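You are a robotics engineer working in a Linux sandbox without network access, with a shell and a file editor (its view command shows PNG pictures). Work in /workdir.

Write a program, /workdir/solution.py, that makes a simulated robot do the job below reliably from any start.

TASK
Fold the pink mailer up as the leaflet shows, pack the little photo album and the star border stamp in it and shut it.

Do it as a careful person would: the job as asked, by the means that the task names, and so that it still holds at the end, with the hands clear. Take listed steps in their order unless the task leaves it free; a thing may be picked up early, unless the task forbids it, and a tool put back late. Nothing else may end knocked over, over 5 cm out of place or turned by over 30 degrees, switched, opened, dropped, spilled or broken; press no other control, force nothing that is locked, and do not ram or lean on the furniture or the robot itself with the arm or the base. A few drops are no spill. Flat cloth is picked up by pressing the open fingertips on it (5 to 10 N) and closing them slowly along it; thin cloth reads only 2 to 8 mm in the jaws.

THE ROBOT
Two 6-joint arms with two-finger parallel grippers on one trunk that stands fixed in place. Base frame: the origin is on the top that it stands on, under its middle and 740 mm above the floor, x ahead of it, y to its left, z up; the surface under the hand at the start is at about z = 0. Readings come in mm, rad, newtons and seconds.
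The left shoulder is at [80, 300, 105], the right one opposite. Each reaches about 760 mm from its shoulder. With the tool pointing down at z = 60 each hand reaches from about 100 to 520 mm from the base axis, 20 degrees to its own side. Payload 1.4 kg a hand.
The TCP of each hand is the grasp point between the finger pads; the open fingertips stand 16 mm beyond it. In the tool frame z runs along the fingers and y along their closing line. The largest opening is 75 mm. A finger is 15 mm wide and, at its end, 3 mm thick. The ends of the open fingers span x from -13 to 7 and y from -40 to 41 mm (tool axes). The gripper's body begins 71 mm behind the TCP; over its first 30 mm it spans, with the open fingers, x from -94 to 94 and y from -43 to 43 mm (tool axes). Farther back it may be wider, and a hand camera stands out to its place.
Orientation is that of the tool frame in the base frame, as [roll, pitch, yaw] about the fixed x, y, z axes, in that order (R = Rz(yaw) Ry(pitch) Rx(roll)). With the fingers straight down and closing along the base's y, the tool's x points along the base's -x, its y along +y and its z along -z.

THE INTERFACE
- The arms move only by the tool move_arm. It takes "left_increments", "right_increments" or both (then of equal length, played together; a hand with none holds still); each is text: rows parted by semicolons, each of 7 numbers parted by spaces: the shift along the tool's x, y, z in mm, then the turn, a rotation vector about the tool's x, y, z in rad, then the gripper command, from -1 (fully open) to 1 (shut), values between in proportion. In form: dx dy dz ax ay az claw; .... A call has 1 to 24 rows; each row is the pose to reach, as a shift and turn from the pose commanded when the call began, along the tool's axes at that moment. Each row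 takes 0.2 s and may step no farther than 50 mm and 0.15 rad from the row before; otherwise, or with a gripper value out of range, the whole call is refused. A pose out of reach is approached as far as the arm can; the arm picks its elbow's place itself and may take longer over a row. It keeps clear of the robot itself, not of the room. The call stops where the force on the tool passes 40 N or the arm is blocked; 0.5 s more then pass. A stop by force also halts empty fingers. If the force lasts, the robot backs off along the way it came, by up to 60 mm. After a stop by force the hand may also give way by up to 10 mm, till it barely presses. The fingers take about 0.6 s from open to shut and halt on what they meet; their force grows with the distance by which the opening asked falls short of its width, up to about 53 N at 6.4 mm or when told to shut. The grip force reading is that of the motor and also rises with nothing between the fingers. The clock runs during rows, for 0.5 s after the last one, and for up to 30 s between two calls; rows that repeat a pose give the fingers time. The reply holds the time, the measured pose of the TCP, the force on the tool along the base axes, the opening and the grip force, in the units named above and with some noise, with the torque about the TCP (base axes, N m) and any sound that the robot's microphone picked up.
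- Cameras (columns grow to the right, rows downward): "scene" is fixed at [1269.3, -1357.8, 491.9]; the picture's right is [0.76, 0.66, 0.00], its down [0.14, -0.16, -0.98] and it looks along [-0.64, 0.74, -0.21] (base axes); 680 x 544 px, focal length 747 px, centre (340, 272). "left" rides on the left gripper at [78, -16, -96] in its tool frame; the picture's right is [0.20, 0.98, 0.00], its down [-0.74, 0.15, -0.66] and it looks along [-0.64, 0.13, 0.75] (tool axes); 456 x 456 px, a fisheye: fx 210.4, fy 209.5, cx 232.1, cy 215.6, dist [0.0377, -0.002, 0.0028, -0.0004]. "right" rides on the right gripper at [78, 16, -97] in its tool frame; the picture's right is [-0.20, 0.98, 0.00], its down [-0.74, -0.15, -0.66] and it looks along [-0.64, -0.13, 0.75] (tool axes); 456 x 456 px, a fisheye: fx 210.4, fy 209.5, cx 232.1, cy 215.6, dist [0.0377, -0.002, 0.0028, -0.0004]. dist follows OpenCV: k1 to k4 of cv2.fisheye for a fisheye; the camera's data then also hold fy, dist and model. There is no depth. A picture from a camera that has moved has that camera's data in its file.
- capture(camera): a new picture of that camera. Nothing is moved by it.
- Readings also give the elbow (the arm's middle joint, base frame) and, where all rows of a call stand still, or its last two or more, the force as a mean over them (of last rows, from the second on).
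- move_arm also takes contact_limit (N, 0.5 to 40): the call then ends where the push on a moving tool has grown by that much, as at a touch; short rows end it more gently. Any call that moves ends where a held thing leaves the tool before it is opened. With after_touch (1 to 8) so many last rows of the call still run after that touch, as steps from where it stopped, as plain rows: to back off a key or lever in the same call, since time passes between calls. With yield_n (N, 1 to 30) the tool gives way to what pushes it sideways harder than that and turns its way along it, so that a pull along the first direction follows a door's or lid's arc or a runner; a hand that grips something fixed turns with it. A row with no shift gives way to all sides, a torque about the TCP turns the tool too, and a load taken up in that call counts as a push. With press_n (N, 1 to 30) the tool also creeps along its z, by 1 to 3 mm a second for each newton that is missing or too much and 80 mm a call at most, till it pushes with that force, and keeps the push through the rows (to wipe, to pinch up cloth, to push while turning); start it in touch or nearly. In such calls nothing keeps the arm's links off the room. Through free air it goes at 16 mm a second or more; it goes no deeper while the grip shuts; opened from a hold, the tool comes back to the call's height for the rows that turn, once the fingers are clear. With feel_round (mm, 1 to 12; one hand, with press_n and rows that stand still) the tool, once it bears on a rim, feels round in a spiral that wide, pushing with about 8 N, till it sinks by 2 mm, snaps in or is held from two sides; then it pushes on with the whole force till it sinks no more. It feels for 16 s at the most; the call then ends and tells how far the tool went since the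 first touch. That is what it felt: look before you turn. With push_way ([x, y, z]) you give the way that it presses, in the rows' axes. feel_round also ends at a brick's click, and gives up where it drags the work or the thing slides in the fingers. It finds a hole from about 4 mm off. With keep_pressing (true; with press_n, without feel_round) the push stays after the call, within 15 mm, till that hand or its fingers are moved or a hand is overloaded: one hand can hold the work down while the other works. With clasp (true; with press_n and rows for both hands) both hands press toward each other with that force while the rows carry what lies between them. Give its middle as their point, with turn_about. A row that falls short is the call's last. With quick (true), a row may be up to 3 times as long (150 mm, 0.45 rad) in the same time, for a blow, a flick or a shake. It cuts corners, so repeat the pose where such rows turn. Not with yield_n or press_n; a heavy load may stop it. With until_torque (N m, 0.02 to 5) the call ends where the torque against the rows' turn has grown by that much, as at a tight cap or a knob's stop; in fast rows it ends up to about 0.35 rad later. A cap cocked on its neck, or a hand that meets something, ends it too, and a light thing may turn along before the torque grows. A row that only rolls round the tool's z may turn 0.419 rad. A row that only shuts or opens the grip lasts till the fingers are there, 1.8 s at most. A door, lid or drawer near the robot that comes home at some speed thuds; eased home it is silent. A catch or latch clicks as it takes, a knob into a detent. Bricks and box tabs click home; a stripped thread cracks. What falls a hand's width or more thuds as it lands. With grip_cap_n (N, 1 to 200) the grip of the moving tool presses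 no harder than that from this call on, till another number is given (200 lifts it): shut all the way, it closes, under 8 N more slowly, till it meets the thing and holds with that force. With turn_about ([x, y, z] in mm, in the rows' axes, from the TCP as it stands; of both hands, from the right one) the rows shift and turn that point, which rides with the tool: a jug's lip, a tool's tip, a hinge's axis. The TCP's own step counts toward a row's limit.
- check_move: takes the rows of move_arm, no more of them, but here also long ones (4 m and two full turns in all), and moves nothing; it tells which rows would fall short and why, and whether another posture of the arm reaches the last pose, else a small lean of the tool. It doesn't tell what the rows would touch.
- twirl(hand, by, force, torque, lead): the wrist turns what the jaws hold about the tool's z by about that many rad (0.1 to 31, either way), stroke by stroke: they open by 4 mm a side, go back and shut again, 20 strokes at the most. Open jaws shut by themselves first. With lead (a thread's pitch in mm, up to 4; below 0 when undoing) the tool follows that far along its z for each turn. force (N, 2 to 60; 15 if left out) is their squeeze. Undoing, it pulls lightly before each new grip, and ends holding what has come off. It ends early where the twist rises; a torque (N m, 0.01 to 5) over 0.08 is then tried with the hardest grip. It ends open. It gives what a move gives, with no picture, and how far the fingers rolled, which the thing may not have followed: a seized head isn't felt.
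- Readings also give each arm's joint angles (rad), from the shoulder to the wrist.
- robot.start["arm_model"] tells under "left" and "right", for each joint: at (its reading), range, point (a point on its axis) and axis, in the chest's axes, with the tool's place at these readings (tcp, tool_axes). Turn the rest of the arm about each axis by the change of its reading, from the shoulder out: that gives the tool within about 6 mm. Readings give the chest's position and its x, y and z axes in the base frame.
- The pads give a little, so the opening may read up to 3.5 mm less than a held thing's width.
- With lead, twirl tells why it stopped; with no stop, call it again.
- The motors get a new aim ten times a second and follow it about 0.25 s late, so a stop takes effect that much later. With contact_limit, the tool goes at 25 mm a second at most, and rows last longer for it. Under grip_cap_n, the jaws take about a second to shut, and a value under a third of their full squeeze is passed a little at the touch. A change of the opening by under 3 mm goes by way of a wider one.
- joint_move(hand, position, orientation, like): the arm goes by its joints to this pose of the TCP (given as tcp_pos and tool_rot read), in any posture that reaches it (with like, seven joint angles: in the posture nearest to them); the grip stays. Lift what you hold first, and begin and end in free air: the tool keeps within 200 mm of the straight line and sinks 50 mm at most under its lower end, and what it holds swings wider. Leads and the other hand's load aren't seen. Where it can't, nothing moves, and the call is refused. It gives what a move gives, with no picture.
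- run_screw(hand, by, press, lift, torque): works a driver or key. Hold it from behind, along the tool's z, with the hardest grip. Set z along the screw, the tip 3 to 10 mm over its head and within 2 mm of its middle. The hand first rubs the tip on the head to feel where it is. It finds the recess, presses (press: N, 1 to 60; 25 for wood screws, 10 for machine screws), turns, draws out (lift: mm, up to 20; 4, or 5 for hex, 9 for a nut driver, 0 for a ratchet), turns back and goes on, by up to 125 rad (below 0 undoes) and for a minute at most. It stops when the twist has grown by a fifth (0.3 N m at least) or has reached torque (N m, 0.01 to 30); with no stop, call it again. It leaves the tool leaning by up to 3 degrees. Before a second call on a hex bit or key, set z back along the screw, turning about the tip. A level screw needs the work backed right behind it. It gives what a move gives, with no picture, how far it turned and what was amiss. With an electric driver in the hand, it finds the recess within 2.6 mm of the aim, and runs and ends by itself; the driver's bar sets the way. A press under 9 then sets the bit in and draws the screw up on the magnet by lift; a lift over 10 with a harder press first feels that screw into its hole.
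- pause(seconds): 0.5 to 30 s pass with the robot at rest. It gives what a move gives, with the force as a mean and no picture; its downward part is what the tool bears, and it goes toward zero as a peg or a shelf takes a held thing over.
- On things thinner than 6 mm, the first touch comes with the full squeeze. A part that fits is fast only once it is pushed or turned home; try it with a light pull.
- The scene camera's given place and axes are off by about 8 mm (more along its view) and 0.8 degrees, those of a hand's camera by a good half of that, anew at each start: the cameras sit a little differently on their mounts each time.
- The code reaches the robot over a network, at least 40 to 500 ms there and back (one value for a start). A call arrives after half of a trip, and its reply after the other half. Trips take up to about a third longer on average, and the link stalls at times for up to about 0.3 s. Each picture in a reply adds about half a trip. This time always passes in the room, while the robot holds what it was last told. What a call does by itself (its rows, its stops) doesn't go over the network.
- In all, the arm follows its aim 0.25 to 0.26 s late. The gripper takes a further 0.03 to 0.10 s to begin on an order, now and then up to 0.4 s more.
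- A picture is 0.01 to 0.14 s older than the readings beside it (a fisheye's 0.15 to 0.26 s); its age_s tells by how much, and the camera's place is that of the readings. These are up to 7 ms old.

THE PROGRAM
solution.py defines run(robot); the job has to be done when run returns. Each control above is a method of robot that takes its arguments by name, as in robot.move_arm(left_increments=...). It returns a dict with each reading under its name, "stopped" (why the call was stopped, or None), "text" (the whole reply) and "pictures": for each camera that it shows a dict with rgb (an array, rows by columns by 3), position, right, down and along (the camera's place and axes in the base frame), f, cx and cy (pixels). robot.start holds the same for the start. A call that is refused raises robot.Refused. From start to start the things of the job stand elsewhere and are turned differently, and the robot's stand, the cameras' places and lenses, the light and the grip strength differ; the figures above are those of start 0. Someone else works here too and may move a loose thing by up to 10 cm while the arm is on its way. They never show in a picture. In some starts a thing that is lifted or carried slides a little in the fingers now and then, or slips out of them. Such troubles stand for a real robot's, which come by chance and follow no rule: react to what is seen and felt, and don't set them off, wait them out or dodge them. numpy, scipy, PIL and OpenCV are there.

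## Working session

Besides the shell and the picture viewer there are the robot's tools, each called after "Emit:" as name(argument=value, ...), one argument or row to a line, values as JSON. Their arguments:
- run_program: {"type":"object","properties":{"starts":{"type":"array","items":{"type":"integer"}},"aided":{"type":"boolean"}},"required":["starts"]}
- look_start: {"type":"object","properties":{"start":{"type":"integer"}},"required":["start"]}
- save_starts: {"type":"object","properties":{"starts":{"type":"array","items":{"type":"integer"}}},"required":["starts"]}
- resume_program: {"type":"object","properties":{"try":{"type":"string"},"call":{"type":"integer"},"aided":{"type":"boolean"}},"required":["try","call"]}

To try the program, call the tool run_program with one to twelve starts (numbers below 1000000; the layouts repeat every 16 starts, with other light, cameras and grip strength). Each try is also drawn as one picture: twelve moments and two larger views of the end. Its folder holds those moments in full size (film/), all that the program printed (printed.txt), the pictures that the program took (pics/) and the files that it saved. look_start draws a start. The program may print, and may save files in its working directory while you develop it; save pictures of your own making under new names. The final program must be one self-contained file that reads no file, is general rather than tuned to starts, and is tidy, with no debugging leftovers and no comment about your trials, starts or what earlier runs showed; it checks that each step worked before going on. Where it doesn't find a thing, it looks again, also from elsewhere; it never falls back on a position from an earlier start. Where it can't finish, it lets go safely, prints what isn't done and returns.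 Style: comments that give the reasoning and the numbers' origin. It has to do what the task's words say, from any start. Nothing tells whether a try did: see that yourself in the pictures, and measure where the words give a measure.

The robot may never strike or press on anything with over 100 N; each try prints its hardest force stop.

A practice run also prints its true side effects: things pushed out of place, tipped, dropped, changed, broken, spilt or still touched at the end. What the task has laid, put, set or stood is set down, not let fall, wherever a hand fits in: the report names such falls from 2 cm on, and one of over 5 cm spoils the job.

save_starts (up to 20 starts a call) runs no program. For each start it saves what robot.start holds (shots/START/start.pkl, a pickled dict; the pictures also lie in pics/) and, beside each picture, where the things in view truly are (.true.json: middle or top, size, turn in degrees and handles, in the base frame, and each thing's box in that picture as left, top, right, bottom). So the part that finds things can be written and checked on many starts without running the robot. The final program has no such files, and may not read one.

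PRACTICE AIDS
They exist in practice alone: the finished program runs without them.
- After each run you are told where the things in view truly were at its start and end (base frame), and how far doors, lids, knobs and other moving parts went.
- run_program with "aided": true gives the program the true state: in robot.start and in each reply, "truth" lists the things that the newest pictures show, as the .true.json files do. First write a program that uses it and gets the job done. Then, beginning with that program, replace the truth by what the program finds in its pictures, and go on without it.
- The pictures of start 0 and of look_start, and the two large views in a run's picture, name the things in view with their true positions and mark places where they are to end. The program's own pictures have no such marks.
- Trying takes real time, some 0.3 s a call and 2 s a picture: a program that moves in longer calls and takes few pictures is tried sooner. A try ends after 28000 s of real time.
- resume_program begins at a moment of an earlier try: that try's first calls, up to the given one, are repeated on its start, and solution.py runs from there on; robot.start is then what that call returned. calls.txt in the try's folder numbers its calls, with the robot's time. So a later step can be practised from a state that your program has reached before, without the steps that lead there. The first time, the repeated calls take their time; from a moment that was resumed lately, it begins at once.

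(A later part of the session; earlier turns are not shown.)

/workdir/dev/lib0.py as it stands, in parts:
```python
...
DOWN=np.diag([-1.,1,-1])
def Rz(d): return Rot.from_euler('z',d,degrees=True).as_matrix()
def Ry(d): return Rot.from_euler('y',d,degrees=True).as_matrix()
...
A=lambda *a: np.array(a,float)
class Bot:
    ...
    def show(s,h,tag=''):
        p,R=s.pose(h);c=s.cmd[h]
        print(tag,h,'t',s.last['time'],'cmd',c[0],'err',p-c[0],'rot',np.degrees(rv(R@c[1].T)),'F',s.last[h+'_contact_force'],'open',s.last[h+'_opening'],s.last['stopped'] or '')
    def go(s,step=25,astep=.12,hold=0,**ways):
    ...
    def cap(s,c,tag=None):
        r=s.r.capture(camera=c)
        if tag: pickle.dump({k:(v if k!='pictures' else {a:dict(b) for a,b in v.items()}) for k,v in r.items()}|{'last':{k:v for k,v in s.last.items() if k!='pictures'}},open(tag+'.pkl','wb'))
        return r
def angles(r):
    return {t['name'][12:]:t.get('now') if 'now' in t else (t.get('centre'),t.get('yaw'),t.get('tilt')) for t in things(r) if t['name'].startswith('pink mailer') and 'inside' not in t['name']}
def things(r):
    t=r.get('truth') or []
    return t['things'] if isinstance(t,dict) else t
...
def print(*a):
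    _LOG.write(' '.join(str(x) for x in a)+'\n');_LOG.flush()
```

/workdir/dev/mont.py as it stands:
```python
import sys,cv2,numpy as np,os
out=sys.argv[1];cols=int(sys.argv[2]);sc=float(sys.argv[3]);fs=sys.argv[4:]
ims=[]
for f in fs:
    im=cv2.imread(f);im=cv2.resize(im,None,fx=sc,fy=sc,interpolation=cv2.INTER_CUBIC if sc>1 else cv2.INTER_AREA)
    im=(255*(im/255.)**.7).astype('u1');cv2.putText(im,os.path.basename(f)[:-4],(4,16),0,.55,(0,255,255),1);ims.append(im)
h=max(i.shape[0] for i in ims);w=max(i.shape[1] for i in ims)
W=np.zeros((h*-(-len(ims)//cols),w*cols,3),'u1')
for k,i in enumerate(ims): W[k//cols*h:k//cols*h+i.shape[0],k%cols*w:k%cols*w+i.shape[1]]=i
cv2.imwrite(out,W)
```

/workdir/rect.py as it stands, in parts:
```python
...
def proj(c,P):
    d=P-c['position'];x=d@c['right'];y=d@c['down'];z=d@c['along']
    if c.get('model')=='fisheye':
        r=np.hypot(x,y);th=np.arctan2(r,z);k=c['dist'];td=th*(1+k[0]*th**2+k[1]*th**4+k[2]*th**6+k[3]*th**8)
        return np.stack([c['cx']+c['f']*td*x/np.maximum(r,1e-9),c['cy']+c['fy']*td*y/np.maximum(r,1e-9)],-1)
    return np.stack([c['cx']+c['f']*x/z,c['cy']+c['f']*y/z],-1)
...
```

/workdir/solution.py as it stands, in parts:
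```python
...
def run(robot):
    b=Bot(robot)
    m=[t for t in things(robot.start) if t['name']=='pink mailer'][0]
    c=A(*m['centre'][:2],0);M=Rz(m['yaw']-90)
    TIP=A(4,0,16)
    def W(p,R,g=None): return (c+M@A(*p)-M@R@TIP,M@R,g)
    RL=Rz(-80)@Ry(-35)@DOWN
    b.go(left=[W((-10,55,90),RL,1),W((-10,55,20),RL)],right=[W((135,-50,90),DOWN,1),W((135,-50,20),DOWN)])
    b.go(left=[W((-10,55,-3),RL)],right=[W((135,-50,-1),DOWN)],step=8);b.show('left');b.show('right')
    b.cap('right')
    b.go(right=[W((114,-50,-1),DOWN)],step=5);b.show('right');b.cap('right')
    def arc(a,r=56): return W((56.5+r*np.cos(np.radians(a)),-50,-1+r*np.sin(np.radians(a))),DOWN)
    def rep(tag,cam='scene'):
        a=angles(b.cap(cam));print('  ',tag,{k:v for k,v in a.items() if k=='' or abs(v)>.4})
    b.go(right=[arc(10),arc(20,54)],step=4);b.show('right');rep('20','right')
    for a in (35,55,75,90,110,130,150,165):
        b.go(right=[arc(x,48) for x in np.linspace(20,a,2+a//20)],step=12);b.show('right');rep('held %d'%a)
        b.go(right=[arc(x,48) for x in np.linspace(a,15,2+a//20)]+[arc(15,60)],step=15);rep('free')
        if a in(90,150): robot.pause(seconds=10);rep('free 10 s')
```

View /workdir/m.png

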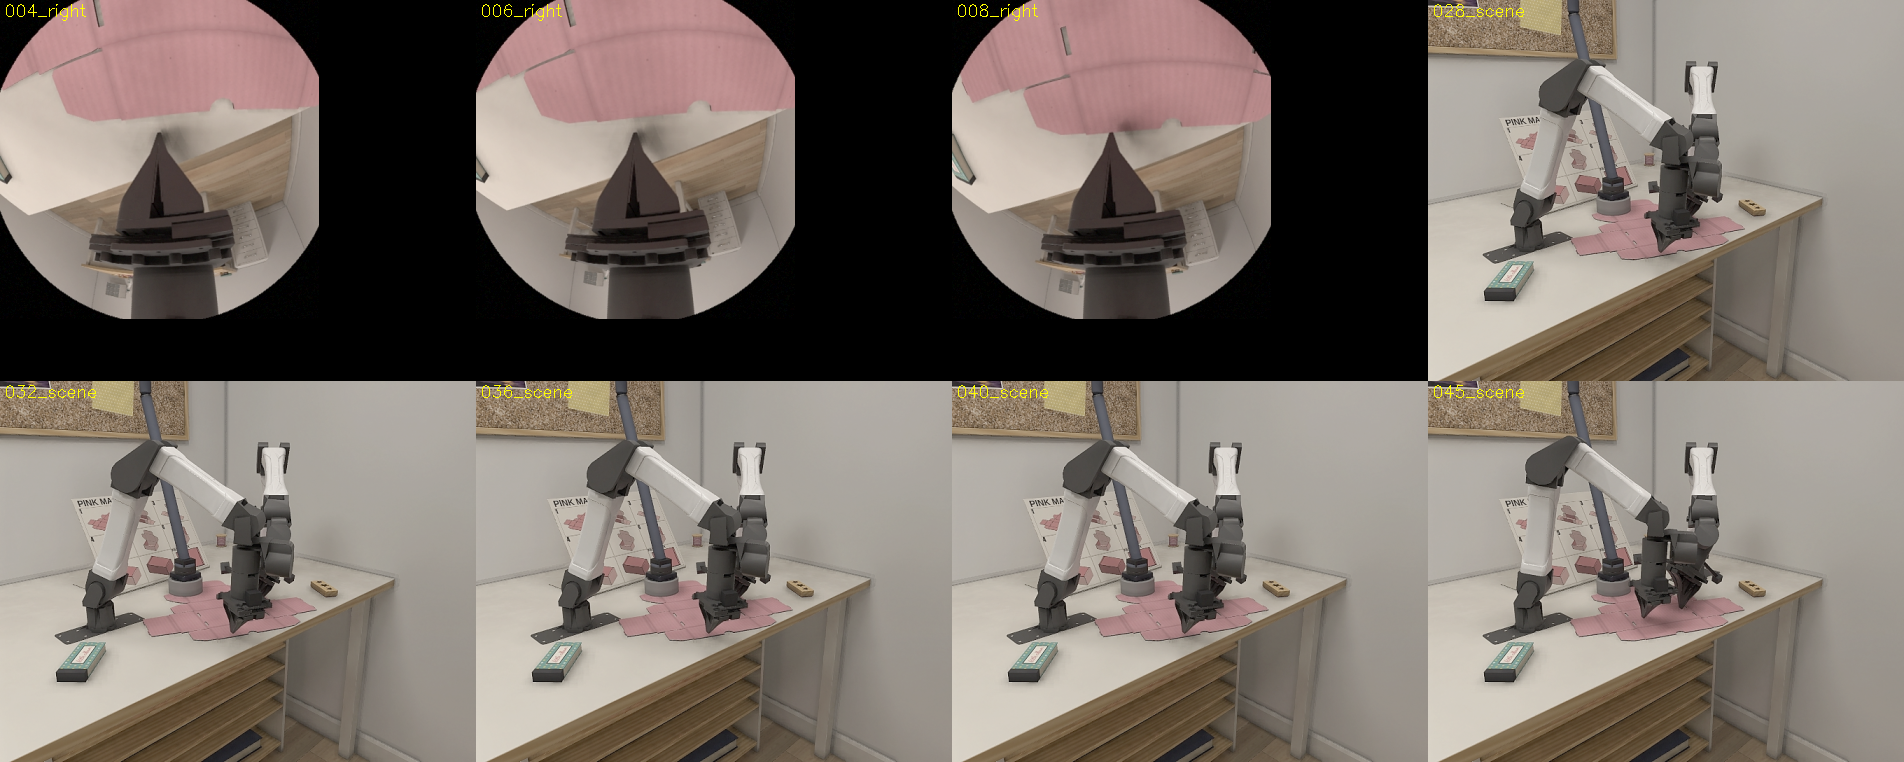

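```bash
cd /workdir; cat > dev/e4.py <<'E'
def run(robot):
    b=Bot(robot)
    m=[t for t in things(robot.start) if t['name']=='pink mailer'][0]
    c=A(*m['centre'][:2],0);M=Rz(m['yaw']-90)
    TIP=A(0,0,16)
    def W(p,R,g=None): return (c+M@A(*p)-M@R@TIP,M@R,g)
    def rep(tag,cam='scene'):
        a=angles(b.cap(cam));print('  ',tag,{k:v for k,v in a.items() if k=='' or abs(v)>.4});return a
    RL=Rz(-80)@Ry(-35)@DOWN;RR=Ry(10)@Rz(90)@DOWN
    b.go(left=[W((-10,70,90),RL,1),W((-10,70,20),RL)],right=[W((130,-70,90),RR,1),W((130,-70,20),RR)])
    b.go(left=[W((-10,70,1),RL)],right=[W((130,-70,8),RR)],step=8);b.show('left');b.show('right')
    for z in(4,2,0,-2,-4,0,2):
        b.go(right=[W((130,-70,z),RR)]);b.show('right')
    b.cap('right')
    def arc(a,r=56,z0=0): return W((56.5+r*np.cos(np.radians(a)),-70,z0+r*np.sin(np.radians(a))),RR)
    for z0 in (3,1.5,0,-1.5):
        b.go(right=[W((130,-70,10),RR),W((130,-70,z0),RR)],step=8);b.show('right',z0)
        b.go(right=[W((122,-70,z0),RR)],step=4);b.show('right')
        b.go(right=[W((110,-70,z0),RR)],step=4);b.show('right');b.cap('right')
        b.go(right=[arc(10,54,z0),arc(20,54,z0)],step=4);b.show('right')
        if rep('20','right').get('front wall',0)>5: break
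    else: return
    for a in (45,70,90,110,130,150,165):
        b.go(right=[arc(x,48) for x in np.linspace(20,a,2+a//20)],step=12);b.show('right');rep('held %d'%a)
        b.go(right=[arc(x,48) for x in np.linspace(a,15,2+a//20)],step=15);rep('free')
        if a in(90,150): robot.pause(seconds=10);rep('free 10 s')
E
cat dev/lib0.py dev/e4.py > solution.py
```

```text
(no output)
```

Emit:
run_program(
  starts=[11],
  aided=true,
)

```text
start 11: the program ran to its end; ended at 37 s after 34 calls; force stops 0; side effects: swap box is still touched; picture: runs/007_start11/film.png
truly, at the start (base frame, mm): pink mailer middle [224.0, -24.0, 2.0], turned 68.0 degrees; little photo album middle [201.0, -413.0, 10.0], turned 134.0 degrees; pink mailer inside top [220.0, -22.0, 3.0], turned 68.0 degrees; star border stamp middle [283.0, 299.0, 11.0], turned 151.0 degrees; pink mailer right inner wall middle [295.0, 151.0, 2.0], turned to 0.0 degrees (shut 90.0, open 0.0); pink mailer right wall top middle [282.0, 120.0, 2.0], turned to 0.0 degrees (shut 90.0, open 0.0); pink mailer right outer wall middle [269.0, 87.0, 2.0], turned to -0.0 degrees (shut 90.0, open 0.0); pink mailer right front ear middle [345.0, 45.0, 2.0], turned to -0.0 degrees (shut 90.0, open 0.0); pink mailer right back ear middle [185.0, 111.0, 2.0], turned to 0.0 degrees (shut 90.0, open 0.0); pink mailer left inner wall middle [152.0, -199.0, 2.0], turned to 0.0 degrees (shut 90.0, open 0.0); pink mailer left wall top middle [165.0, -167.0, 2.0], turned to 0.0 degrees (shut 90.0, open 0.0); pink mailer left front ear middle [262.0, -158.0, 2.0], turned to -0.0 degrees (shut 90.0, open 0.0); pink mailer right lid wing middle [100.0, 135.0, 2.0], turned to 0.0 degrees (shut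 90.0, open 0.0); pink mailer left outer wall middle [178.0, -135.0, 2.0], turned to -0.0 degrees (shut 90.0, open 0.0); pink mailer front wall middle [305.0, -57.0, 2.0], turned to 0.0 degrees (shut 90.0, open 0.0); pink mailer back wall middle [142.0, 10.0, 2.0], turned to -0.0 degrees (shut 90.0, open 0.0)
truly, at the end (base frame, mm): pink mailer middle [224.0, -25.0, 2.0], turned 68.0 degrees; little photo album middle [201.0, -413.0, 10.0], turned 134.0 degrees; pink mailer inside top [220.0, -24.0, 3.0], turned 68.0 degrees; star border stamp middle [283.0, 299.0, 11.0], turned 151.0 degrees; pink mailer right outer wall middle [269.0, 86.0, 2.0], turned to 0.0 degrees (shut 90.0, open 0.0); pink mailer left front ear middle [262.0, -160.0, 2.0], turned to -0.0 degrees (shut 90.0, open 0.0); pink mailer right wall top middle [282.0, 118.0, 2.0], turned to -0.0 degrees (shut 90.0, open 0.0); pink mailer right back ear middle [185.0, 109.0, 2.0], turned to 0.0 degrees (shut 90.0, open 0.0); pink mailer front wall middle [305.0, -59.0, 2.0], turned to 0.1 degrees (shut 90.0, open 0.0); pink mailer right front ear middle [345.0, 44.0, 2.0], turned to 0.0 degrees (shut 90.0, open 0.0); pink mailer right inner wall middle [295.0, 150.0, 2.0], turned to -0.0 degrees (shut 90.0, open 0.0); pink mailer back wall middle [142.0, 8.0, 2.0], turned to 0.0 degrees (shut 90.0, open 0.0); pink mailer left outer wall middle [178.0, -137.0, 2.0], turned to -0.0 degrees (shut 90.0, open 0.0); pink mailer left wall top middle [165.0, -169.0, 2.0], turned to -0.0 degrees (shut 90.0, open 0.0); pink mailer right lid wing middle [100.0, 133.0, 2.0], turned to 0.0 degrees (shut 90.0, open 0.0); pink mailer left inner wall middle [152.0, -201.0, 2.0], turned to -0.0 degrees (shut 90.0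, open 0.0)
truly, parts that move: pink mailer right inner wall turns from 90 (shut) to 0 (open) degrees: 0 at the start, 0 to 0 on the way, -0 at the end; pink mailer right wall top turns from 90 (shut) to 0 (open) degrees: 0 at the start, 0 to 0 on the way, -0 at the end; pink mailer right outer wall turns from 90 (shut) to 0 (open) degrees: -0 at the start, -0 to -0 on the way, 0 at the end; pink mailer right front ear turns from 90 (shut) to 0 (open) degrees: -0 at the start, -0 to -0 on the way, 0 at the end; pink mailer right back ear turns from 90 (shut) to 0 (open) degrees: 0 at the start, 0 to 0 on the way, 0 at the end; pink mailer left inner wall turns from 90 (shut) to 0 (open) degrees: 0 at the start, 0 to 0 on the way, -0 at the end; pink mailer left wall top turns from 90 (shut) to 0 (open) degrees: 0 at the start, 0 to 0 on the way, -0 at the end; pink mailer left front ear turns from 90 (shut) to 0 (open) degrees: -0 at the start, -0 to -0 on the way, -0 at the end
```

```bash
cd /workdir; R=$(ls -d runs/* | tail -1); cat $R/log.txt; python3 dev/mont.py m.png 4 .7 $(ls $R/pics/*right.png | tail -3) $(ls $R/pics/*scene.png | tail -10 | awk 'NR%2==1')
```

```text
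 left t 5.6 cmd [242.9  53.6  14.1] err [-0.5  1.4  6.1] rot [-0.3  0.4  0.3] F [-0.1, 8.2, 23.3] open 0.0 
 right t 5.6 cmd [ 320.9 -138.6   23.8] err [ 0.3 -0.7  1.4] rot [-0.2 -0.1 -0. ] F [1.1, -0.1, 0.8] open 0.0 
 right t 6.5 cmd [ 320.9 -138.6   19.8] err [ 0.7 -0.4  1.4] rot [-0.1 -0.3 -0. ] F [0.9, 0.5, 1.0] open 0.0 
 right t 7.3 cmd [ 320.9 -138.6   17.8] err [ 0.3 -0.6  0.7] rot [-0.2 -0.1 -0. ] F [0.8, 1.0, 0.8] open 0.0 
 right t 8.1 cmd [ 320.9 -138.6   15.8] err [ 0.1 -0.5  0.6] rot [-0.2 -0.1 -0. ] F [0.0, 0.0, 1.2] open 0.0 
 right t 9.0 cmd [ 320.9 -138.6   13.8] err [ 0.3 -0.8  1.8] rot [-0.2 -0.1 -0. ] F [-1.0, -1.0, 3.0] open 0.0 
 right t 9.8 cmd [ 320.9 -138.6   11.8] err [ 0.2 -0.5  3.4] rot [-0.2 -0.1 -0. ] F [1.7, 1.1, 7.8] open 0.0 
 right t 10.7 cmd [ 320.9 -138.6   15.8] err [ 0.3 -0.9  0. ] rot [-0.2 -0.1 -0. ] F [-1.5, -2.3, 1.6] open 0.0 
 right t 11.5 cmd [ 320.9 -138.6   17.8] err [ 0.7 -0.3 -1.1] rot [-0.1 -0.3 -0. ] F [-2.0, -1.2, -0.6] open 0.0 
3 right t 12.7 cmd [ 320.9 -138.6   18.8] err [ 0.  -0.7 -0.2] rot [-0.2 -0.2 -0. ] F [1.6, 1.4, 0.4] open 0.0 
 right t 13.9 cmd [ 313.5 -135.6   18.8] err [ 0.  -1.8 -0.5] rot [-0.3  0.   0.3] F [1.1, 0.8, 0.6] open 0.0 
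 right t 15.2 cmd [ 302.3 -131.2   18.8] err [ 2.2 -1.6 -1.5] rot [-0.3 -0.3  0.4] F [1.8, 0.5, 0.6] open 0.0 
 right t 17.2 cmd [ 299.8 -130.1   37.2] err [ 0.9 -1.7 -1.5] rot [-0.3 -0.3  0.3] F [0.4, -0.4, 0.0] open 0.0 
   20 {'': ([224.0, -24.0, 2.0], 68.0, 0)}
1.5 right t 19.2 cmd [ 320.9 -138.6   17.3] err [ 0.  -1.6  1.1] rot [-0.1 -0.2 -0.1] F [-0.2, 0.5, 1.5] open 0.0 
 right t 20.5 cmd [ 313.5 -135.6   17.3] err [ 1.1 -2.2 -0.8] rot [-0.3  0.   0.3] F [2.0, 1.1, 1.4] open 0.0 
 right t 21.7 cmd [ 302.3 -131.2   17.3] err [ 2.2 -1.5 -0.4] rot [-0.1 -0.3  0.4] F [1.8, 0.7, 0.7] open 0.0 
 right t 23.7 cmd [ 299.8 -130.1   35.7] err [ 1.4 -1.9 -1.9] rot [-0.2 -0.2  0.3] F [-0.4, -1.1, -0.8] open 0.0 
   20 {'': ([224.0, -25.0, 2.0], 68.0, 0)}
0 right t 25.8 cmd [ 320.9 -138.6   15.8] err [-0.2 -0.8  0.4] rot [-0.1 -0.2 -0.1] F [-0.5, -0.3, 1.2] open 0.0 
 right t 27.0 cmd [ 313.5 -135.6   15.8] err [ 4.8 -2.2  0.5] rot [-0.3 -1.5  0.6] F [5.2, -0.6, 5.1] open 0.0 
 right t 28.3 cmd [ 302.3 -131.2   15.8] err [ 9.4 -2.   0.6] rot [-0.8 -2.4  0.8] F [4.4, -0.8, 3.4] open 0.0 
 right t 30.3 cmd [ 299.8 -130.1   34.2] err [ 1.1 -1.1 -1.6] rot [-0.2 -0.3  0.4] F [-0.6, -0.5, -0.5] open 0.0 
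   20 {'': ([224.0, -25.0, 2.0], 68.0, 0)}
-1.5 right t 32.4 cmd [ 320.9 -138.6   14.3] err [-0.3 -1.6  1.4] rot [-0.1 -0.3 -0.1] F [1.0, 0.4, 5.0] open 0.0 
 right t 33.6 cmd [ 313.5 -135.6   14.3] err [ 5.  -2.5  1.6] rot [-0.5 -1.3  0.6] F [3.9, -0.4, 7.0] open 0.0 
 right t 34.9 cmd [ 302.3 -131.2   14.3] err [14.7 -5.7  1.7] rot [-1.6 -3.8  1.2] F [6.4, -1.6, 9.6] open 0.0 
 right t 36.9 cmd [ 299.8 -130.1   32.7] err [ 1.5 -1.6 -1.8] rot [-0.3 -0.3  0.3] F [0.9, 0.2, -0.9] open 0.0 
   20 {'': ([224.0, -25.0, 2.0], 68.0, 0)}
```

```bash
cd /workdir; R=$(ls -d runs/* | tail -1); python3 - <<E
import cv2,glob,numpy as np
fs=sorted(glob.glob('$R/pics/*right.png'))[1:]
ims=[cv2.resize(cv2.imread(f)[130:250,168:288],None,fx=3,fy=3,interpolation=cv2.INTER_CUBIC) for f in [fs[0]]+fs[1::2]]
cv2.imwrite('m.png',np.hstack(ims))
import pickle
from rect import proj
ims=[]
for f in ['r3','l3']:
    d=pickle.load(open(f'runs/003_start11/{f}.pkl','rb'));c=list(d['pictures'].values())[0]
    a=np.radians(-22);X,Y=np.meshgrid(np.arange(-300,150,.5),np.arange(240,-240,-.5))
    P=np.stack([224+X*np.cos(a)-Y*np.sin(a),-24+X*np.sin(a)+Y*np.cos(a),0*X+3],-1)
    uv=proj(c,P).astype('f4');im=cv2.remap(c['rgb'],uv[...,0],uv[...,1],cv2.INTER_CUBIC)[...,::-1].copy()
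    for x in range(-300,160,50):
        for y in range(-200,250,50): cv2.circle(im,(int((x+300)/.5),int((240-y)/.5)),2,(0,255,255),-1)
    ims.append(im)
cv2.imwrite('m2.png',np.hstack(ims))
E
```

```text
(no output)
```

View /workdir/m.png

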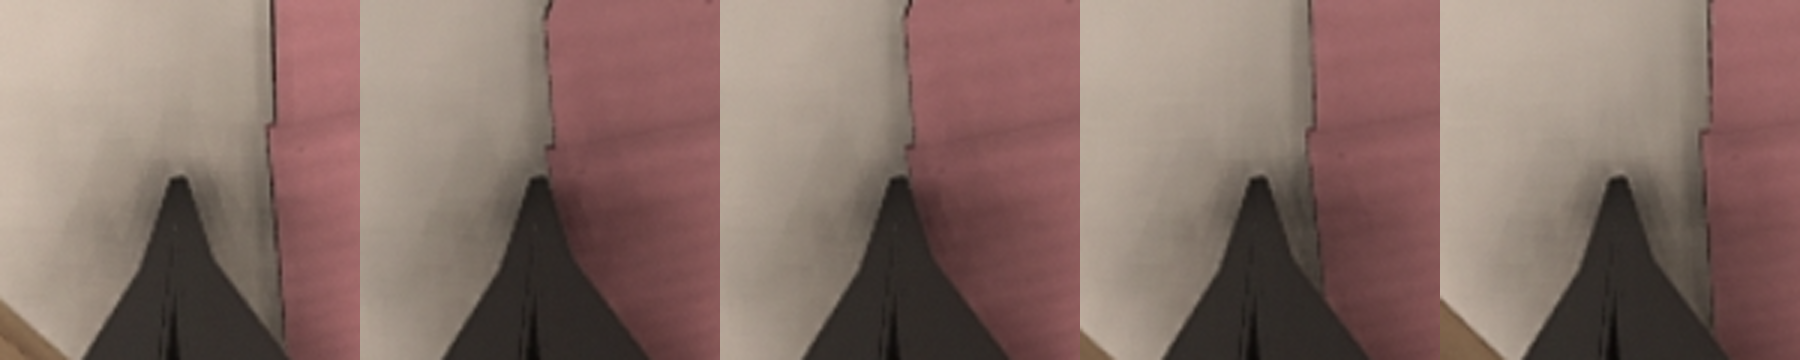

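View /workdir/m2.png

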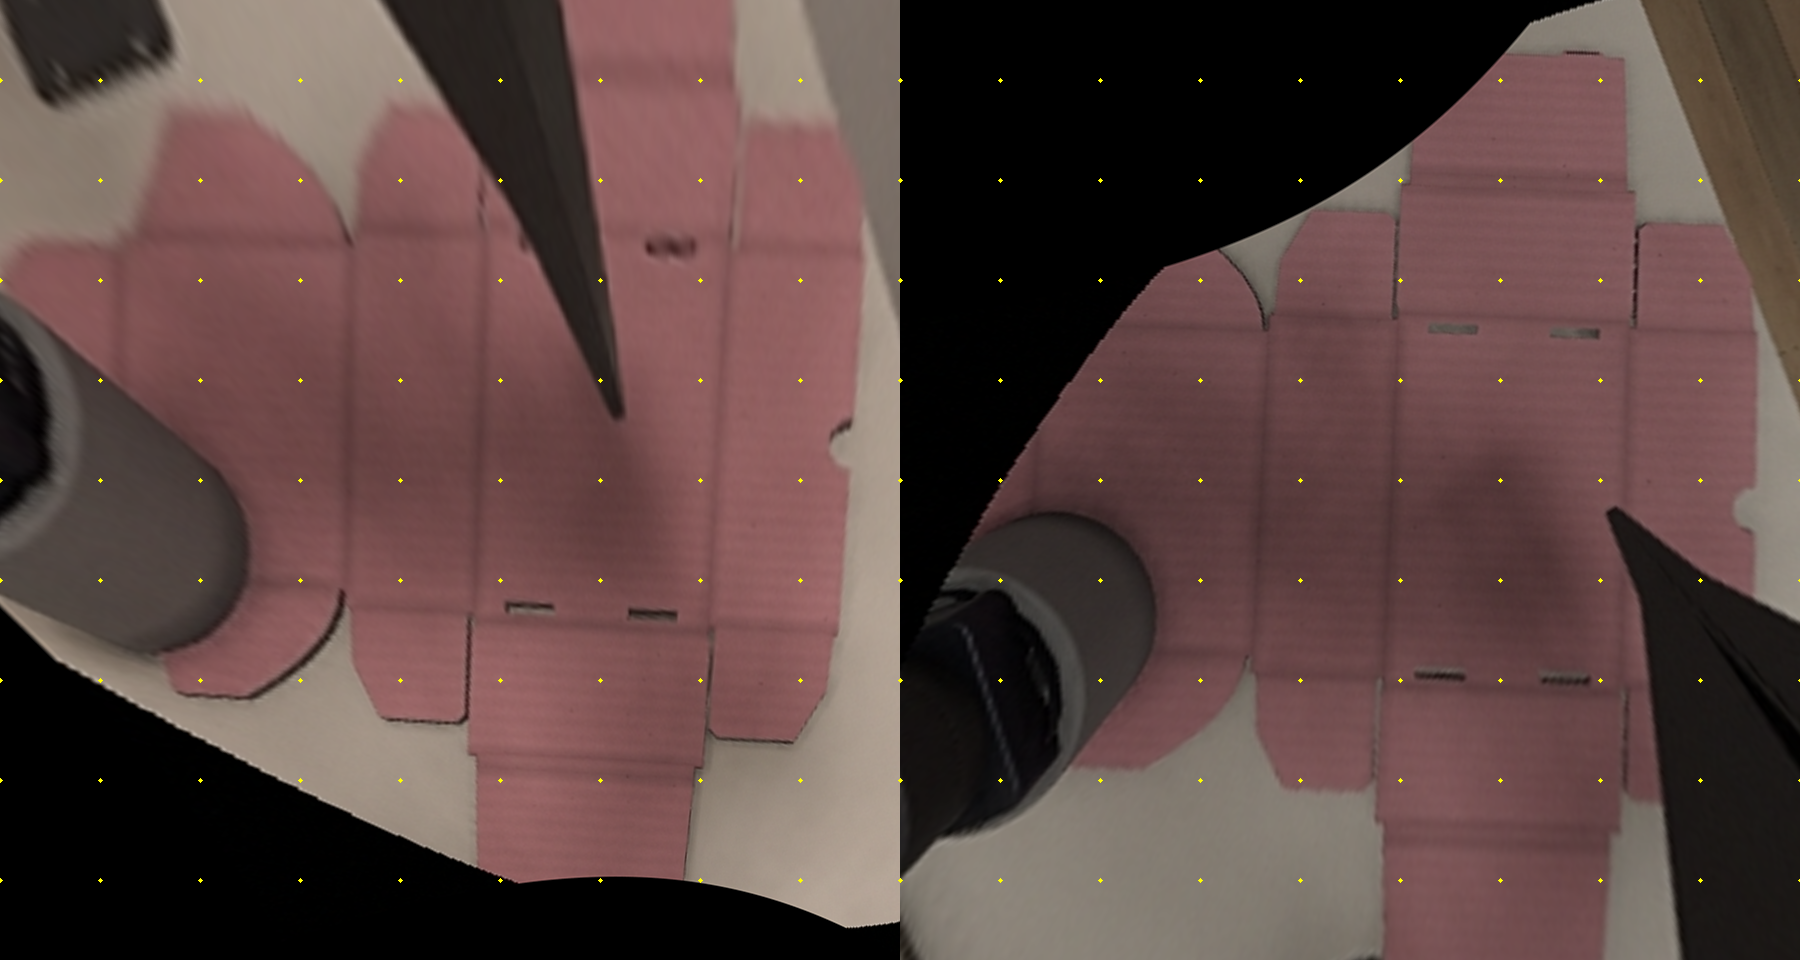

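```bash
cd /workdir; sed -i 's/return W((56.5+r/return W((46.5+r/; s/W((110,-70,z0)/W((102,-70,z0)/; s/W((122,-70,z0)/W((112,-70,z0)/; s/W((130,-70,10),RR),W((130,-70,z0)/W((120,-70,10),RR),W((120,-70,z0)/; s/for z0 in (3,1.5,0,-1.5)/for z0 in (2,1,0)/; s/for z in(4,2,0,-2,-4,0,2)/for z in()/' dev/e4.py; cat dev/lib0.py dev/e4.py > solution.py
```

```text
(no output)
```

Emit:
run_program(
  starts=[11],
  aided=true,
)

```text
start 11: the program ran to its end; ended at 24 s after 21 calls; force stops 0; side effects: swap box is still touched; picture: runs/008_start11/film.png
truly, at the start (base frame, mm): pink mailer middle [224.0, -24.0, 2.0], turned 68.0 degrees; little photo album middle [201.0, -413.0, 10.0], turned 134.0 degrees; pink mailer inside top [220.0, -22.0, 3.0], turned 68.0 degrees; star border stamp middle [283.0, 299.0, 11.0], turned 151.0 degrees; pink mailer right inner wall middle [295.0, 151.0, 2.0], turned to 0.0 degrees (shut 90.0, open 0.0); pink mailer right wall top middle [282.0, 120.0, 2.0], turned to 0.0 degrees (shut 90.0, open 0.0); pink mailer right outer wall middle [269.0, 87.0, 2.0], turned to -0.0 degrees (shut 90.0, open 0.0); pink mailer right front ear middle [345.0, 45.0, 2.0], turned to -0.0 degrees (shut 90.0, open 0.0); pink mailer right back ear middle [185.0, 111.0, 2.0], turned to 0.0 degrees (shut 90.0, open 0.0); pink mailer left inner wall middle [152.0, -199.0, 2.0], turned to 0.0 degrees (shut 90.0, open 0.0); pink mailer left wall top middle [165.0, -167.0, 2.0], turned to 0.0 degrees (shut 90.0, open 0.0); pink mailer left front ear middle [262.0, -158.0, 2.0], turned to -0.0 degrees (shut 90.0, open 0.0); pink mailer right lid wing middle [100.0, 135.0, 2.0], turned to 0.0 degrees (shut 90.0, open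 0.0); pink mailer left outer wall middle [178.0, -135.0, 2.0], turned to -0.0 degrees (shut 90.0, open 0.0); pink mailer front wall middle [305.0, -57.0, 2.0], turned to 0.0 degrees (shut 90.0, open 0.0); pink mailer back wall middle [142.0, 10.0, 2.0], turned to -0.0 degrees (shut 90.0, open 0.0)
truly, at the end (base frame, mm): pink mailer middle [220.0, -25.0, 2.0], turned 66.0 degrees; little photo album middle [201.0, -413.0, 10.0], turned 134.0 degrees; pink mailer inside top [217.0, -24.0, 3.0], turned 66.0 degrees; star border stamp middle [283.0, 299.0, 11.0], turned 151.0 degrees; pink mailer right outer wall middle [270.0, 84.0, 2.0], turned to 0.0 degrees (shut 90.0, open 0.0); pink mailer left front ear middle [254.0, -161.0, 2.0], turned to -0.0 degrees (shut 90.0, open 0.0); pink mailer right wall top middle [284.0, 116.0, 2.0], turned to -0.0 degrees (shut 90.0, open 0.0); pink mailer right back ear middle [186.0, 110.0, 2.0], turned to 0.0 degrees (shut 90.0, open 0.0); pink mailer front wall middle [300.0, -62.0, 2.0], turned to 0.0 degrees (shut 90.0, open 0.0); pink mailer right front ear middle [344.0, 39.0, 2.0], turned to 0.0 degrees (shut 90.0, open 0.0); pink mailer right inner wall middle [298.0, 147.0, 2.0], turned to -0.0 degrees (shut 90.0, open 0.0); pink mailer back wall middle [140.0, 11.0, 2.0], turned to 0.0 degrees (shut 90.0, open 0.0); pink mailer left outer wall middle [171.0, -135.0, 2.0], turned to 0.0 degrees (shut 90.0, open 0.0); pink mailer left wall top middle [157.0, -167.0, 2.0], turned to -0.0 degrees (shut 90.0, open 0.0); pink mailer right lid wing middle [102.0, 138.0, 2.0], turned to 0.0 degrees (shut 90.0, open 0.0); pink mailer left inner wall middle [142.0, -198.0, 2.0], turned to -0.0 degrees (shut 90.0, open 0.0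)
truly, parts that move: pink mailer right inner wall turns from 90 (shut) to 0 (open) degrees: 0 at the start, 0 to 0 on the way, -0 at the end; pink mailer right wall top turns from 90 (shut) to 0 (open) degrees: 0 at the start, 0 to 0 on the way, -0 at the end; pink mailer right outer wall turns from 90 (shut) to 0 (open) degrees: -0 at the start, -0 to -0 on the way, 0 at the end; pink mailer right front ear turns from 90 (shut) to 0 (open) degrees: -0 at the start, -0 to -0 on the way, 0 at the end; pink mailer right back ear turns from 90 (shut) to 0 (open) degrees: 0 at the start, 0 to 0 on the way, 0 at the end; pink mailer left inner wall turns from 90 (shut) to 0 (open) degrees: 0 at the start, 0 to 0 on the way, -0 at the end; pink mailer left wall top turns from 90 (shut) to 0 (open) degrees: 0 at the start, 0 to 0 on the way, -0 at the end; pink mailer left front ear turns from 90 (shut) to 0 (open) degrees: -0 at the start, -0 to -0 on the way, -0 at the end
```

```bash
cd /workdir; R=$(ls -d runs/* | tail -1); cat $R/log.txt; python3 dev/mont.py m.png 4 .7 $(ls $R/pics/*right.png | tail -3) $(ls $R/pics/*scene.png | tail -10 | awk 'NR%2==1')
```

```text
 left t 5.6 cmd [242.9  53.6  14.1] err [-1.2  1.4  6.2] rot [-0.   0.5  0.3] F [-0.4, 7.8, 23.5] open 0.0 
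 right t 5.6 cmd [ 320.9 -138.6   23.8] err [ 0.3 -0.7  1.1] rot [-0.3 -0.4 -0.3] F [1.1, -0.1, 0.5] open 0.0 
2 right t 7.1 cmd [ 311.6 -134.9   17.8] err [ 0.8 -0.4  1. ] rot [-0.3 -0.4  0.1] F [0.3, -0.4, 0.8] open 0.0 
 right t 8.1 cmd [ 304.2 -131.9   17.8] err [ 1.1 -1.9 -0.9] rot [-0.5 -0.2  0.1] F [2.6, 1.7, 0.1] open 0.0 
 right t 9.3 cmd [ 294.9 -128.2   17.8] err [ 5.8 -1.1 -0.9] rot [-0.3 -1.2  0.5] F [3.3, 1.5, 0.5] open 0.0 
 right t 11.4 cmd [ 290.5 -126.4   36.2] err [ 1.8 -1.4 -1.1] rot [-0.3 -0.3  0.2] F [0.1, -0.4, -2.3] open 0.0 
   20 {'': ([220.0, -25.0, 2.0], 66.0, 0)}
1 right t 13.4 cmd [ 311.6 -134.9   16.8] err [0.2 0.2 1.1] rot [-0.2 -0.2 -0.3] F [-0.2, 0.0, 0.6] open 0.0 
 right t 14.4 cmd [ 304.2 -131.9   16.8] err [ 4.4 -1.5 -0.3] rot [-0.4 -0.6  0.3] F [3.5, 0.6, 2.7] open 0.0 
 right t 15.7 cmd [ 294.9 -128.2   16.8] err [ 6.  -0.5 -0.3] rot [-0.3 -1.4  0.4] F [1.2, 0.1, 0.6] open 0.0 
 right t 17.9 cmd [ 290.5 -126.4   35.2] err [ 2.  -1.6 -1.9] rot [-0.3 -0.3  0.2] F [0.7, -0.5, -0.8] open 0.0 
   20 {'': ([220.0, -25.0, 2.0], 66.0, 0)}
0 right t 19.9 cmd [ 311.6 -134.9   15.8] err [-0.2 -0.8  0.1] rot [-0.2 -0.2 -0.3] F [0.8, 0.6, 0.6] open 0.0 
 right t 20.9 cmd [ 304.2 -131.9   15.8] err [ 5.1 -1.9  0.5] rot [-0.3 -1.2  0.3] F [4.6, 0.0, 5.9] open 0.0 
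 right t 22.2 cmd [ 294.9 -128.2   15.8] err [12.2 -4.   0.4] rot [-1.2 -3.   0.9] F [6.1, -1.8, 5.9] open 0.0 
 right t 24.2 cmd [ 290.5 -126.4   34.2] err [ 1.7 -2.3 -1.4] rot [-0.3 -0.3  0.2] F [0.2, -0.6, -1.4] open 0.0 
   20 {'': ([220.0, -25.0, 2.0], 66.0, 0)}
```

```bash
cd /workdir; cat > dev/e4.py <<'E'
def run(robot):
    b=Bot(robot)
    m=[t for t in things(robot.start) if t['name']=='pink mailer'][0]
    c=A(*m['centre'][:2],0);M=Rz(m['yaw']-90)
    TIP=A(0,0,16)
    def W(p,R,g=None): return (c+M@A(*p)-M@R@TIP,M@R,g)
    def rep(tag,cam='scene'):
        a=angles(b.cap(cam));print('  ',tag,{k:v for k,v in a.items() if k=='' or abs(v)>.4});return a
    RL=Rz(-90)@Ry(-50)@DOWN;RR=Ry(10)@Rz(90)@Ry(-15)@DOWN;Y=20
    b.go(left=[W((-40,50,90),RL,-1),W((-40,50,20),RL)],right=[W((130,Y,90),RR,1),W((130,Y,20),RR)])
    b.go(left=[W((-40,50,3),RL)],right=[W((125,Y,8),RR)],step=8);b.show('left');b.show('right')
    def arc(a,r=56,z0=0): return W((46.5+r*np.cos(np.radians(a)),Y,z0+r*np.sin(np.radians(a))),RR)
    for z0 in (3,2,1,0):
        b.go(right=[W((120,Y,10),RR),W((120,Y,z0),RR)],step=8);b.show('right',z0)
        b.go(right=[W((98,Y,z0),RR)],step=4);b.show('right');b.cap('right')
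        b.go(right=[arc(10,50,z0),arc(25,50,z0)],step=4);b.show('right')
        if rep('20','right').get('front wall',0)>5: break
    else:
        c+=A(55,0,0)
        b.go(right=[W((140,Y,20),RR)])
        b.go(left=[W((-40,50,5),RL)],step=8);rep('drag')
        b.go(right=[W((130,Y,-8),RR),W((98,Y,-8),RR),arc(25,50)],step=5)
        if rep('20','right').get('front wall',0)<5: return
    for a in (45,70,90,110,130,150):
        b.go(right=[arc(x,46) for x in np.linspace(25,a,2+a//20)],step=12);b.show('right');rep('held %d'%a)
        b.go(right=[arc(x,46) for x in np.linspace(a,15,2+a//20)],step=15);rep('free')
        if a in(90,150): robot.pause(seconds=10);rep('free 10 s')
E
cat dev/lib0.py dev/e4.py > solution.py
```

```text
(no output)
```

Emit:
run_program(
  starts=[11],
  aided=true,
)

```text
start 11: the program ran to its end; ended at 38 s after 27 calls; force stops 0; side effects: swap box is still touched; swap box front is still touched; picture: runs/009_start11/film.png
truly, at the start (base frame, mm): pink mailer middle [224.0, -24.0, 2.0], turned 68.0 degrees; little photo album middle [201.0, -413.0, 10.0], turned 134.0 degrees; pink mailer inside top [220.0, -22.0, 3.0], turned 68.0 degrees; star border stamp middle [283.0, 299.0, 11.0], turned 151.0 degrees; pink mailer right inner wall middle [295.0, 151.0, 2.0], turned to 0.0 degrees (shut 90.0, open 0.0); pink mailer right wall top middle [282.0, 120.0, 2.0], turned to 0.0 degrees (shut 90.0, open 0.0); pink mailer right outer wall middle [269.0, 87.0, 2.0], turned to -0.0 degrees (shut 90.0, open 0.0); pink mailer right front ear middle [345.0, 45.0, 2.0], turned to -0.0 degrees (shut 90.0, open 0.0); pink mailer right back ear middle [185.0, 111.0, 2.0], turned to 0.0 degrees (shut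 90.0, open 0.0); pink mailer left inner wall middle [152.0, -199.0, 2.0], turned to 0.0 degrees (shut 90.0, open 0.0); pink mailer left wall top middle [165.0, -167.0, 2.0], turned to 0.0 degrees (shut 90.0, open 0.0); pink mailer left front ear middle [262.0, -158.0, 2.0], turned to -0.0 degrees (shut 90.0, open 0.0); pink mailer right lid wing middle [100.0, 135.0, 2.0], turned to 0.0 degrees (shut 90.0, open 0.0); pink mailer left outer wall middle [178.0, -135.0, 2.0], turned to -0.0 degrees (shut 90.0, open 0.0); pink mailer front wall middle [305.0, -57.0, 2.0], turned to 0.0 degrees (shut 90.0, open 0.0); pink mailer back wall middle [142.0, 10.0, 2.0], turned to -0.0 degrees (shut 90.0, open 0.0)
truly, at the end (base frame, mm): pink mailer middle [219.0, -22.0, 2.0], turned 67.0 degrees; little photo album middle [201.0, -413.0, 10.0], turned 134.0 degrees; pink mailer inside top [215.0, -20.0, 3.0], turned 67.0 degrees; star border stamp middle [283.0, 299.0, 11.0], turned 151.0 degrees; pink mailer right outer wall middle [266.0, 88.0, 2.0], turned to 0.0 degrees (shut 90.0, open 0.0); pink mailer right wall top middle [280.0, 120.0, 2.0], turned to -0.0 degrees (shut 90.0, open 0.0); pink mailer right front ear middle [342.0, 45.0, 2.0], turned to 0.0 degrees (shut 90.0, open 0.0); pink mailer front wall middle [299.0, -56.0, 2.0], turned to 0.3 degrees (shut 90.0, open 0.0); pink mailer right back ear middle [183.0, 114.0, 2.0], turned to 0.0 degrees (shut 90.0, open 0.0); pink mailer right inner wall middle [294.0, 152.0, 2.0], turned to -0.0 degrees (shut 90.0, open 0.0); pink mailer back wall middle [138.0, 13.0, 2.0], turned to -0.0 degrees (shut 90.0, open 0.0); pink mailer left front ear middle [255.0, -157.0, 2.0], turned to -0.0 degrees (shut 90.0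, open 0.0); pink mailer right lid wing middle [98.0, 140.0, 2.0], turned to 0.0 degrees (shut 90.0, open 0.0); pink mailer left outer wall middle [171.0, -132.0, 2.0], turned to -0.0 degrees (shut 90.0, open 0.0); pink mailer lid middle [59.0, 47.0, 2.0], turned to 0.0 degrees (shut 90.0, open 0.0); pink mailer left back ear middle [96.0, -88.0, 2.0], turned to 0.0 degrees (shut 90.0, open 0.0)
truly, parts that move: pink mailer right inner wall turns from 90 (shut) to 0 (open) degrees: 0 at the start, 0 to 0 on the way, -0 at the end; pink mailer right wall top turns from 90 (shut) to 0 (open) degrees: 0 at the start, 0 to 0 on the way, -0 at the end; pink mailer right outer wall turns from 90 (shut) to 0 (open) degrees: -0 at the start, -0 to -0 on the way, 0 at the end; pink mailer right front ear turns from 90 (shut) to 0 (open) degrees: -0 at the start, -0 to -0 on the way, 0 at the end; pink mailer right back ear turns from 90 (shut) to 0 (open) degrees: 0 at the start, 0 to 0 on the way, 0 at the end; pink mailer left inner wall turns from 90 (shut) to 0 (open) degrees: 0 at the start, 0 to 0 on the way, 0 at the end; pink mailer left wall top turns from 90 (shut) to 0 (open) degrees: 0 at the start, 0 to 0 on the way, 0 at the end; pink mailer left front ear turns from 90 (shut) to 0 (open) degrees: -0 at the start, -0 to -0 on the way, -0 at the end
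```

```bash
cd /workdir; R=$(ls -d runs/* | tail -1); cat $R/log.txt; python3 dev/mont.py m.png 4 .7 $(ls $R/pics/*right.png | tail -3) $(ls $R/pics/*scene.png | tail -10 | awk 'NR%2==1')
```

```text
 left t 6.2 cmd [210.2  48.7  13.3] err [ 2.1 -8.1  7.9] rot [-3.1 -0.6 -1.1] F [-1.6, 0.3, 7.0] open 75.1 
 right t 6.2 cmd [348.3 -57.1  23.2] err [ 1.2 -1.5  0.3] rot [-0.1 -0.3  0. ] F [-0.2, 0.1, 0.4] open 0.1 
3 right t 7.3 cmd [343.7 -55.3  18.2] err [ 0.8 -0.7  1.5] rot [-0.1 -0.3  0. ] F [2.8, 0.6, 6.0] open 0.1 
 right t 9.1 cmd [323.3 -47.   18.2] err [17.4 -6.7  1.5] rot [-1.7 -4.6  0.5] F [6.8, -3.6, 8.4] open 0.1 
 right t 11.3 cmd [317.6 -44.7  39.4] err [ 1.1 -2.  -2.6] rot [-0.4 -0.6  0.1] F [1.0, -0.3, 0.0] open 0.1 
   20 {'': ([222.0, -23.0, 2.0], 67.0, 0)}
2 right t 13.1 cmd [343.7 -55.3  17.2] err [ 0.4 -0.1  2. ] rot [-0.2 -0.2 -0.3] F [2.4, 0.9, 7.3] open 0.1 
 right t 15.0 cmd [323.3 -47.   17.2] err [16.  -5.2  2.6] rot [-1.3 -4.5  0.4] F [6.2, -2.4, 8.4] open 0.1 
 right t 17.2 cmd [317.6 -44.7  38.4] err [ 2.2 -2.3 -2.7] rot [-0.4 -0.5  0.1] F [-0.3, 0.5, -1.6] open 0.1 
   20 {'': ([220.0, -22.0, 2.0], 67.0, 0)}
1 right t 19.2 cmd [343.7 -55.3  16.2] err [ 0.3 -1.   2.9] rot [-0.2 -0.3 -0.2] F [1.6, 0.8, 7.4] open 0.1 
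 right t 21.1 cmd [323.3 -47.   16.2] err [16.4 -6.5  3.1] rot [-1.2 -4.4  0.4] F [5.5, -3.8, 10.8] open 0.1 
 right t 23.3 cmd [317.6 -44.7  37.4] err [ 1.5 -1.9 -2.9] rot [-0.4 -0.5  0.1] F [0.5, -1.0, -0.8] open 0.1 
   20 {'': ([219.0, -22.0, 2.0], 67.0, 0)}
0 right t 25.3 cmd [343.7 -55.3  15.2] err [-0.1 -0.7  3.6] rot [-0.1 -0.3 -0.2] F [2.6, 1.0, 10.2] open 0.1 
 right t 27.1 cmd [323.3 -47.   15.2] err [16.  -5.7  4.2] rot [-1.3 -4.5  0.3] F [5.9, -3.0, 12.7] open 0.1 
 right t 29.4 cmd [317.6 -44.7  36.4] err [ 1.4 -2.  -1.8] rot [-0.4 -0.5  0.1] F [0.5, 0.7, -1.6] open 0.1 
   20 {'': ([218.0, -22.0, 2.0], 67.0, 0)}
   drag {'': ([219.0, -22.0, 2.0], 67.0, 0)}
   20 {'': ([219.0, -22.0, 2.0], 67.0, 0)}
```

```bash
cd /workdir; cat > dev/e4.py <<'E'
def run(robot):
    b=Bot(robot)
    m=[t for t in things(robot.start) if t['name']=='pink mailer'][0]
    c=A(*m['centre'][:2],0);M=Rz(m['yaw']-90)
    TIP=A(0,0,16)
    def W(p,R,g=None): return (c+M@A(*p)-M@R@TIP,M@R,g)
    def rep(tag,cam='scene'):
        a=angles(b.cap(cam));print('  ',tag,{k:v for k,v in a.items() if k=='' or abs(v)>.4});return a
    RL=Rz(-80)@Ry(-30)@DOWN;RR=Rz(30)@Ry(-10)@DOWN;Y=-55
    b.go(left=[W((-20,60,90),RL,-1),W((-20,60,20),RL)])
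    b.go(left=[W((-20,60,4),RL)],step=8);b.show('left')
    c+=A(70,20,0);M=Rz(0)
    b.go(left=[W((-20,60,4),RL)],step=8,astep=.04);b.show('left');a=rep('drag')['']
    c=A(*a[0][:2],0);M=Rz(a[1]-90)
    b.go(left=[W((-20,60,20),RL),W((-20,60,4),RL)],step=8)
    def arc(a,r=56,z0=0): return W((50+r*np.cos(np.radians(a)),Y,z0+r*np.sin(np.radians(a))),RR)
    b.go(right=[W((135,Y,90),RR,1),W((135,Y,20),RR)])
    b.go(right=[W((130,Y,-3),RR),W((100,Y,-3),RR)],step=5);b.show('right');rep('pushed','right')
    b.go(right=[arc(25,48)],step=5);b.show('right')
    if rep('20','right').get('front wall',0)<5: return
    for a in (45,70,90,110,130,150):
        b.go(right=[arc(x,46) for x in np.linspace(25,a,2+a//20)],step=12);b.show('right');rep('held %d'%a,'right')
        b.go(right=[arc(x,46) for x in np.linspace(a,15,2+a//20)],step=15);rep('free','right')
        if a in(90,150): robot.pause(seconds=10);rep('free 10 s','right')
E
cat dev/lib0.py dev/e4.py > solution.py
```

```text
(no output)
```

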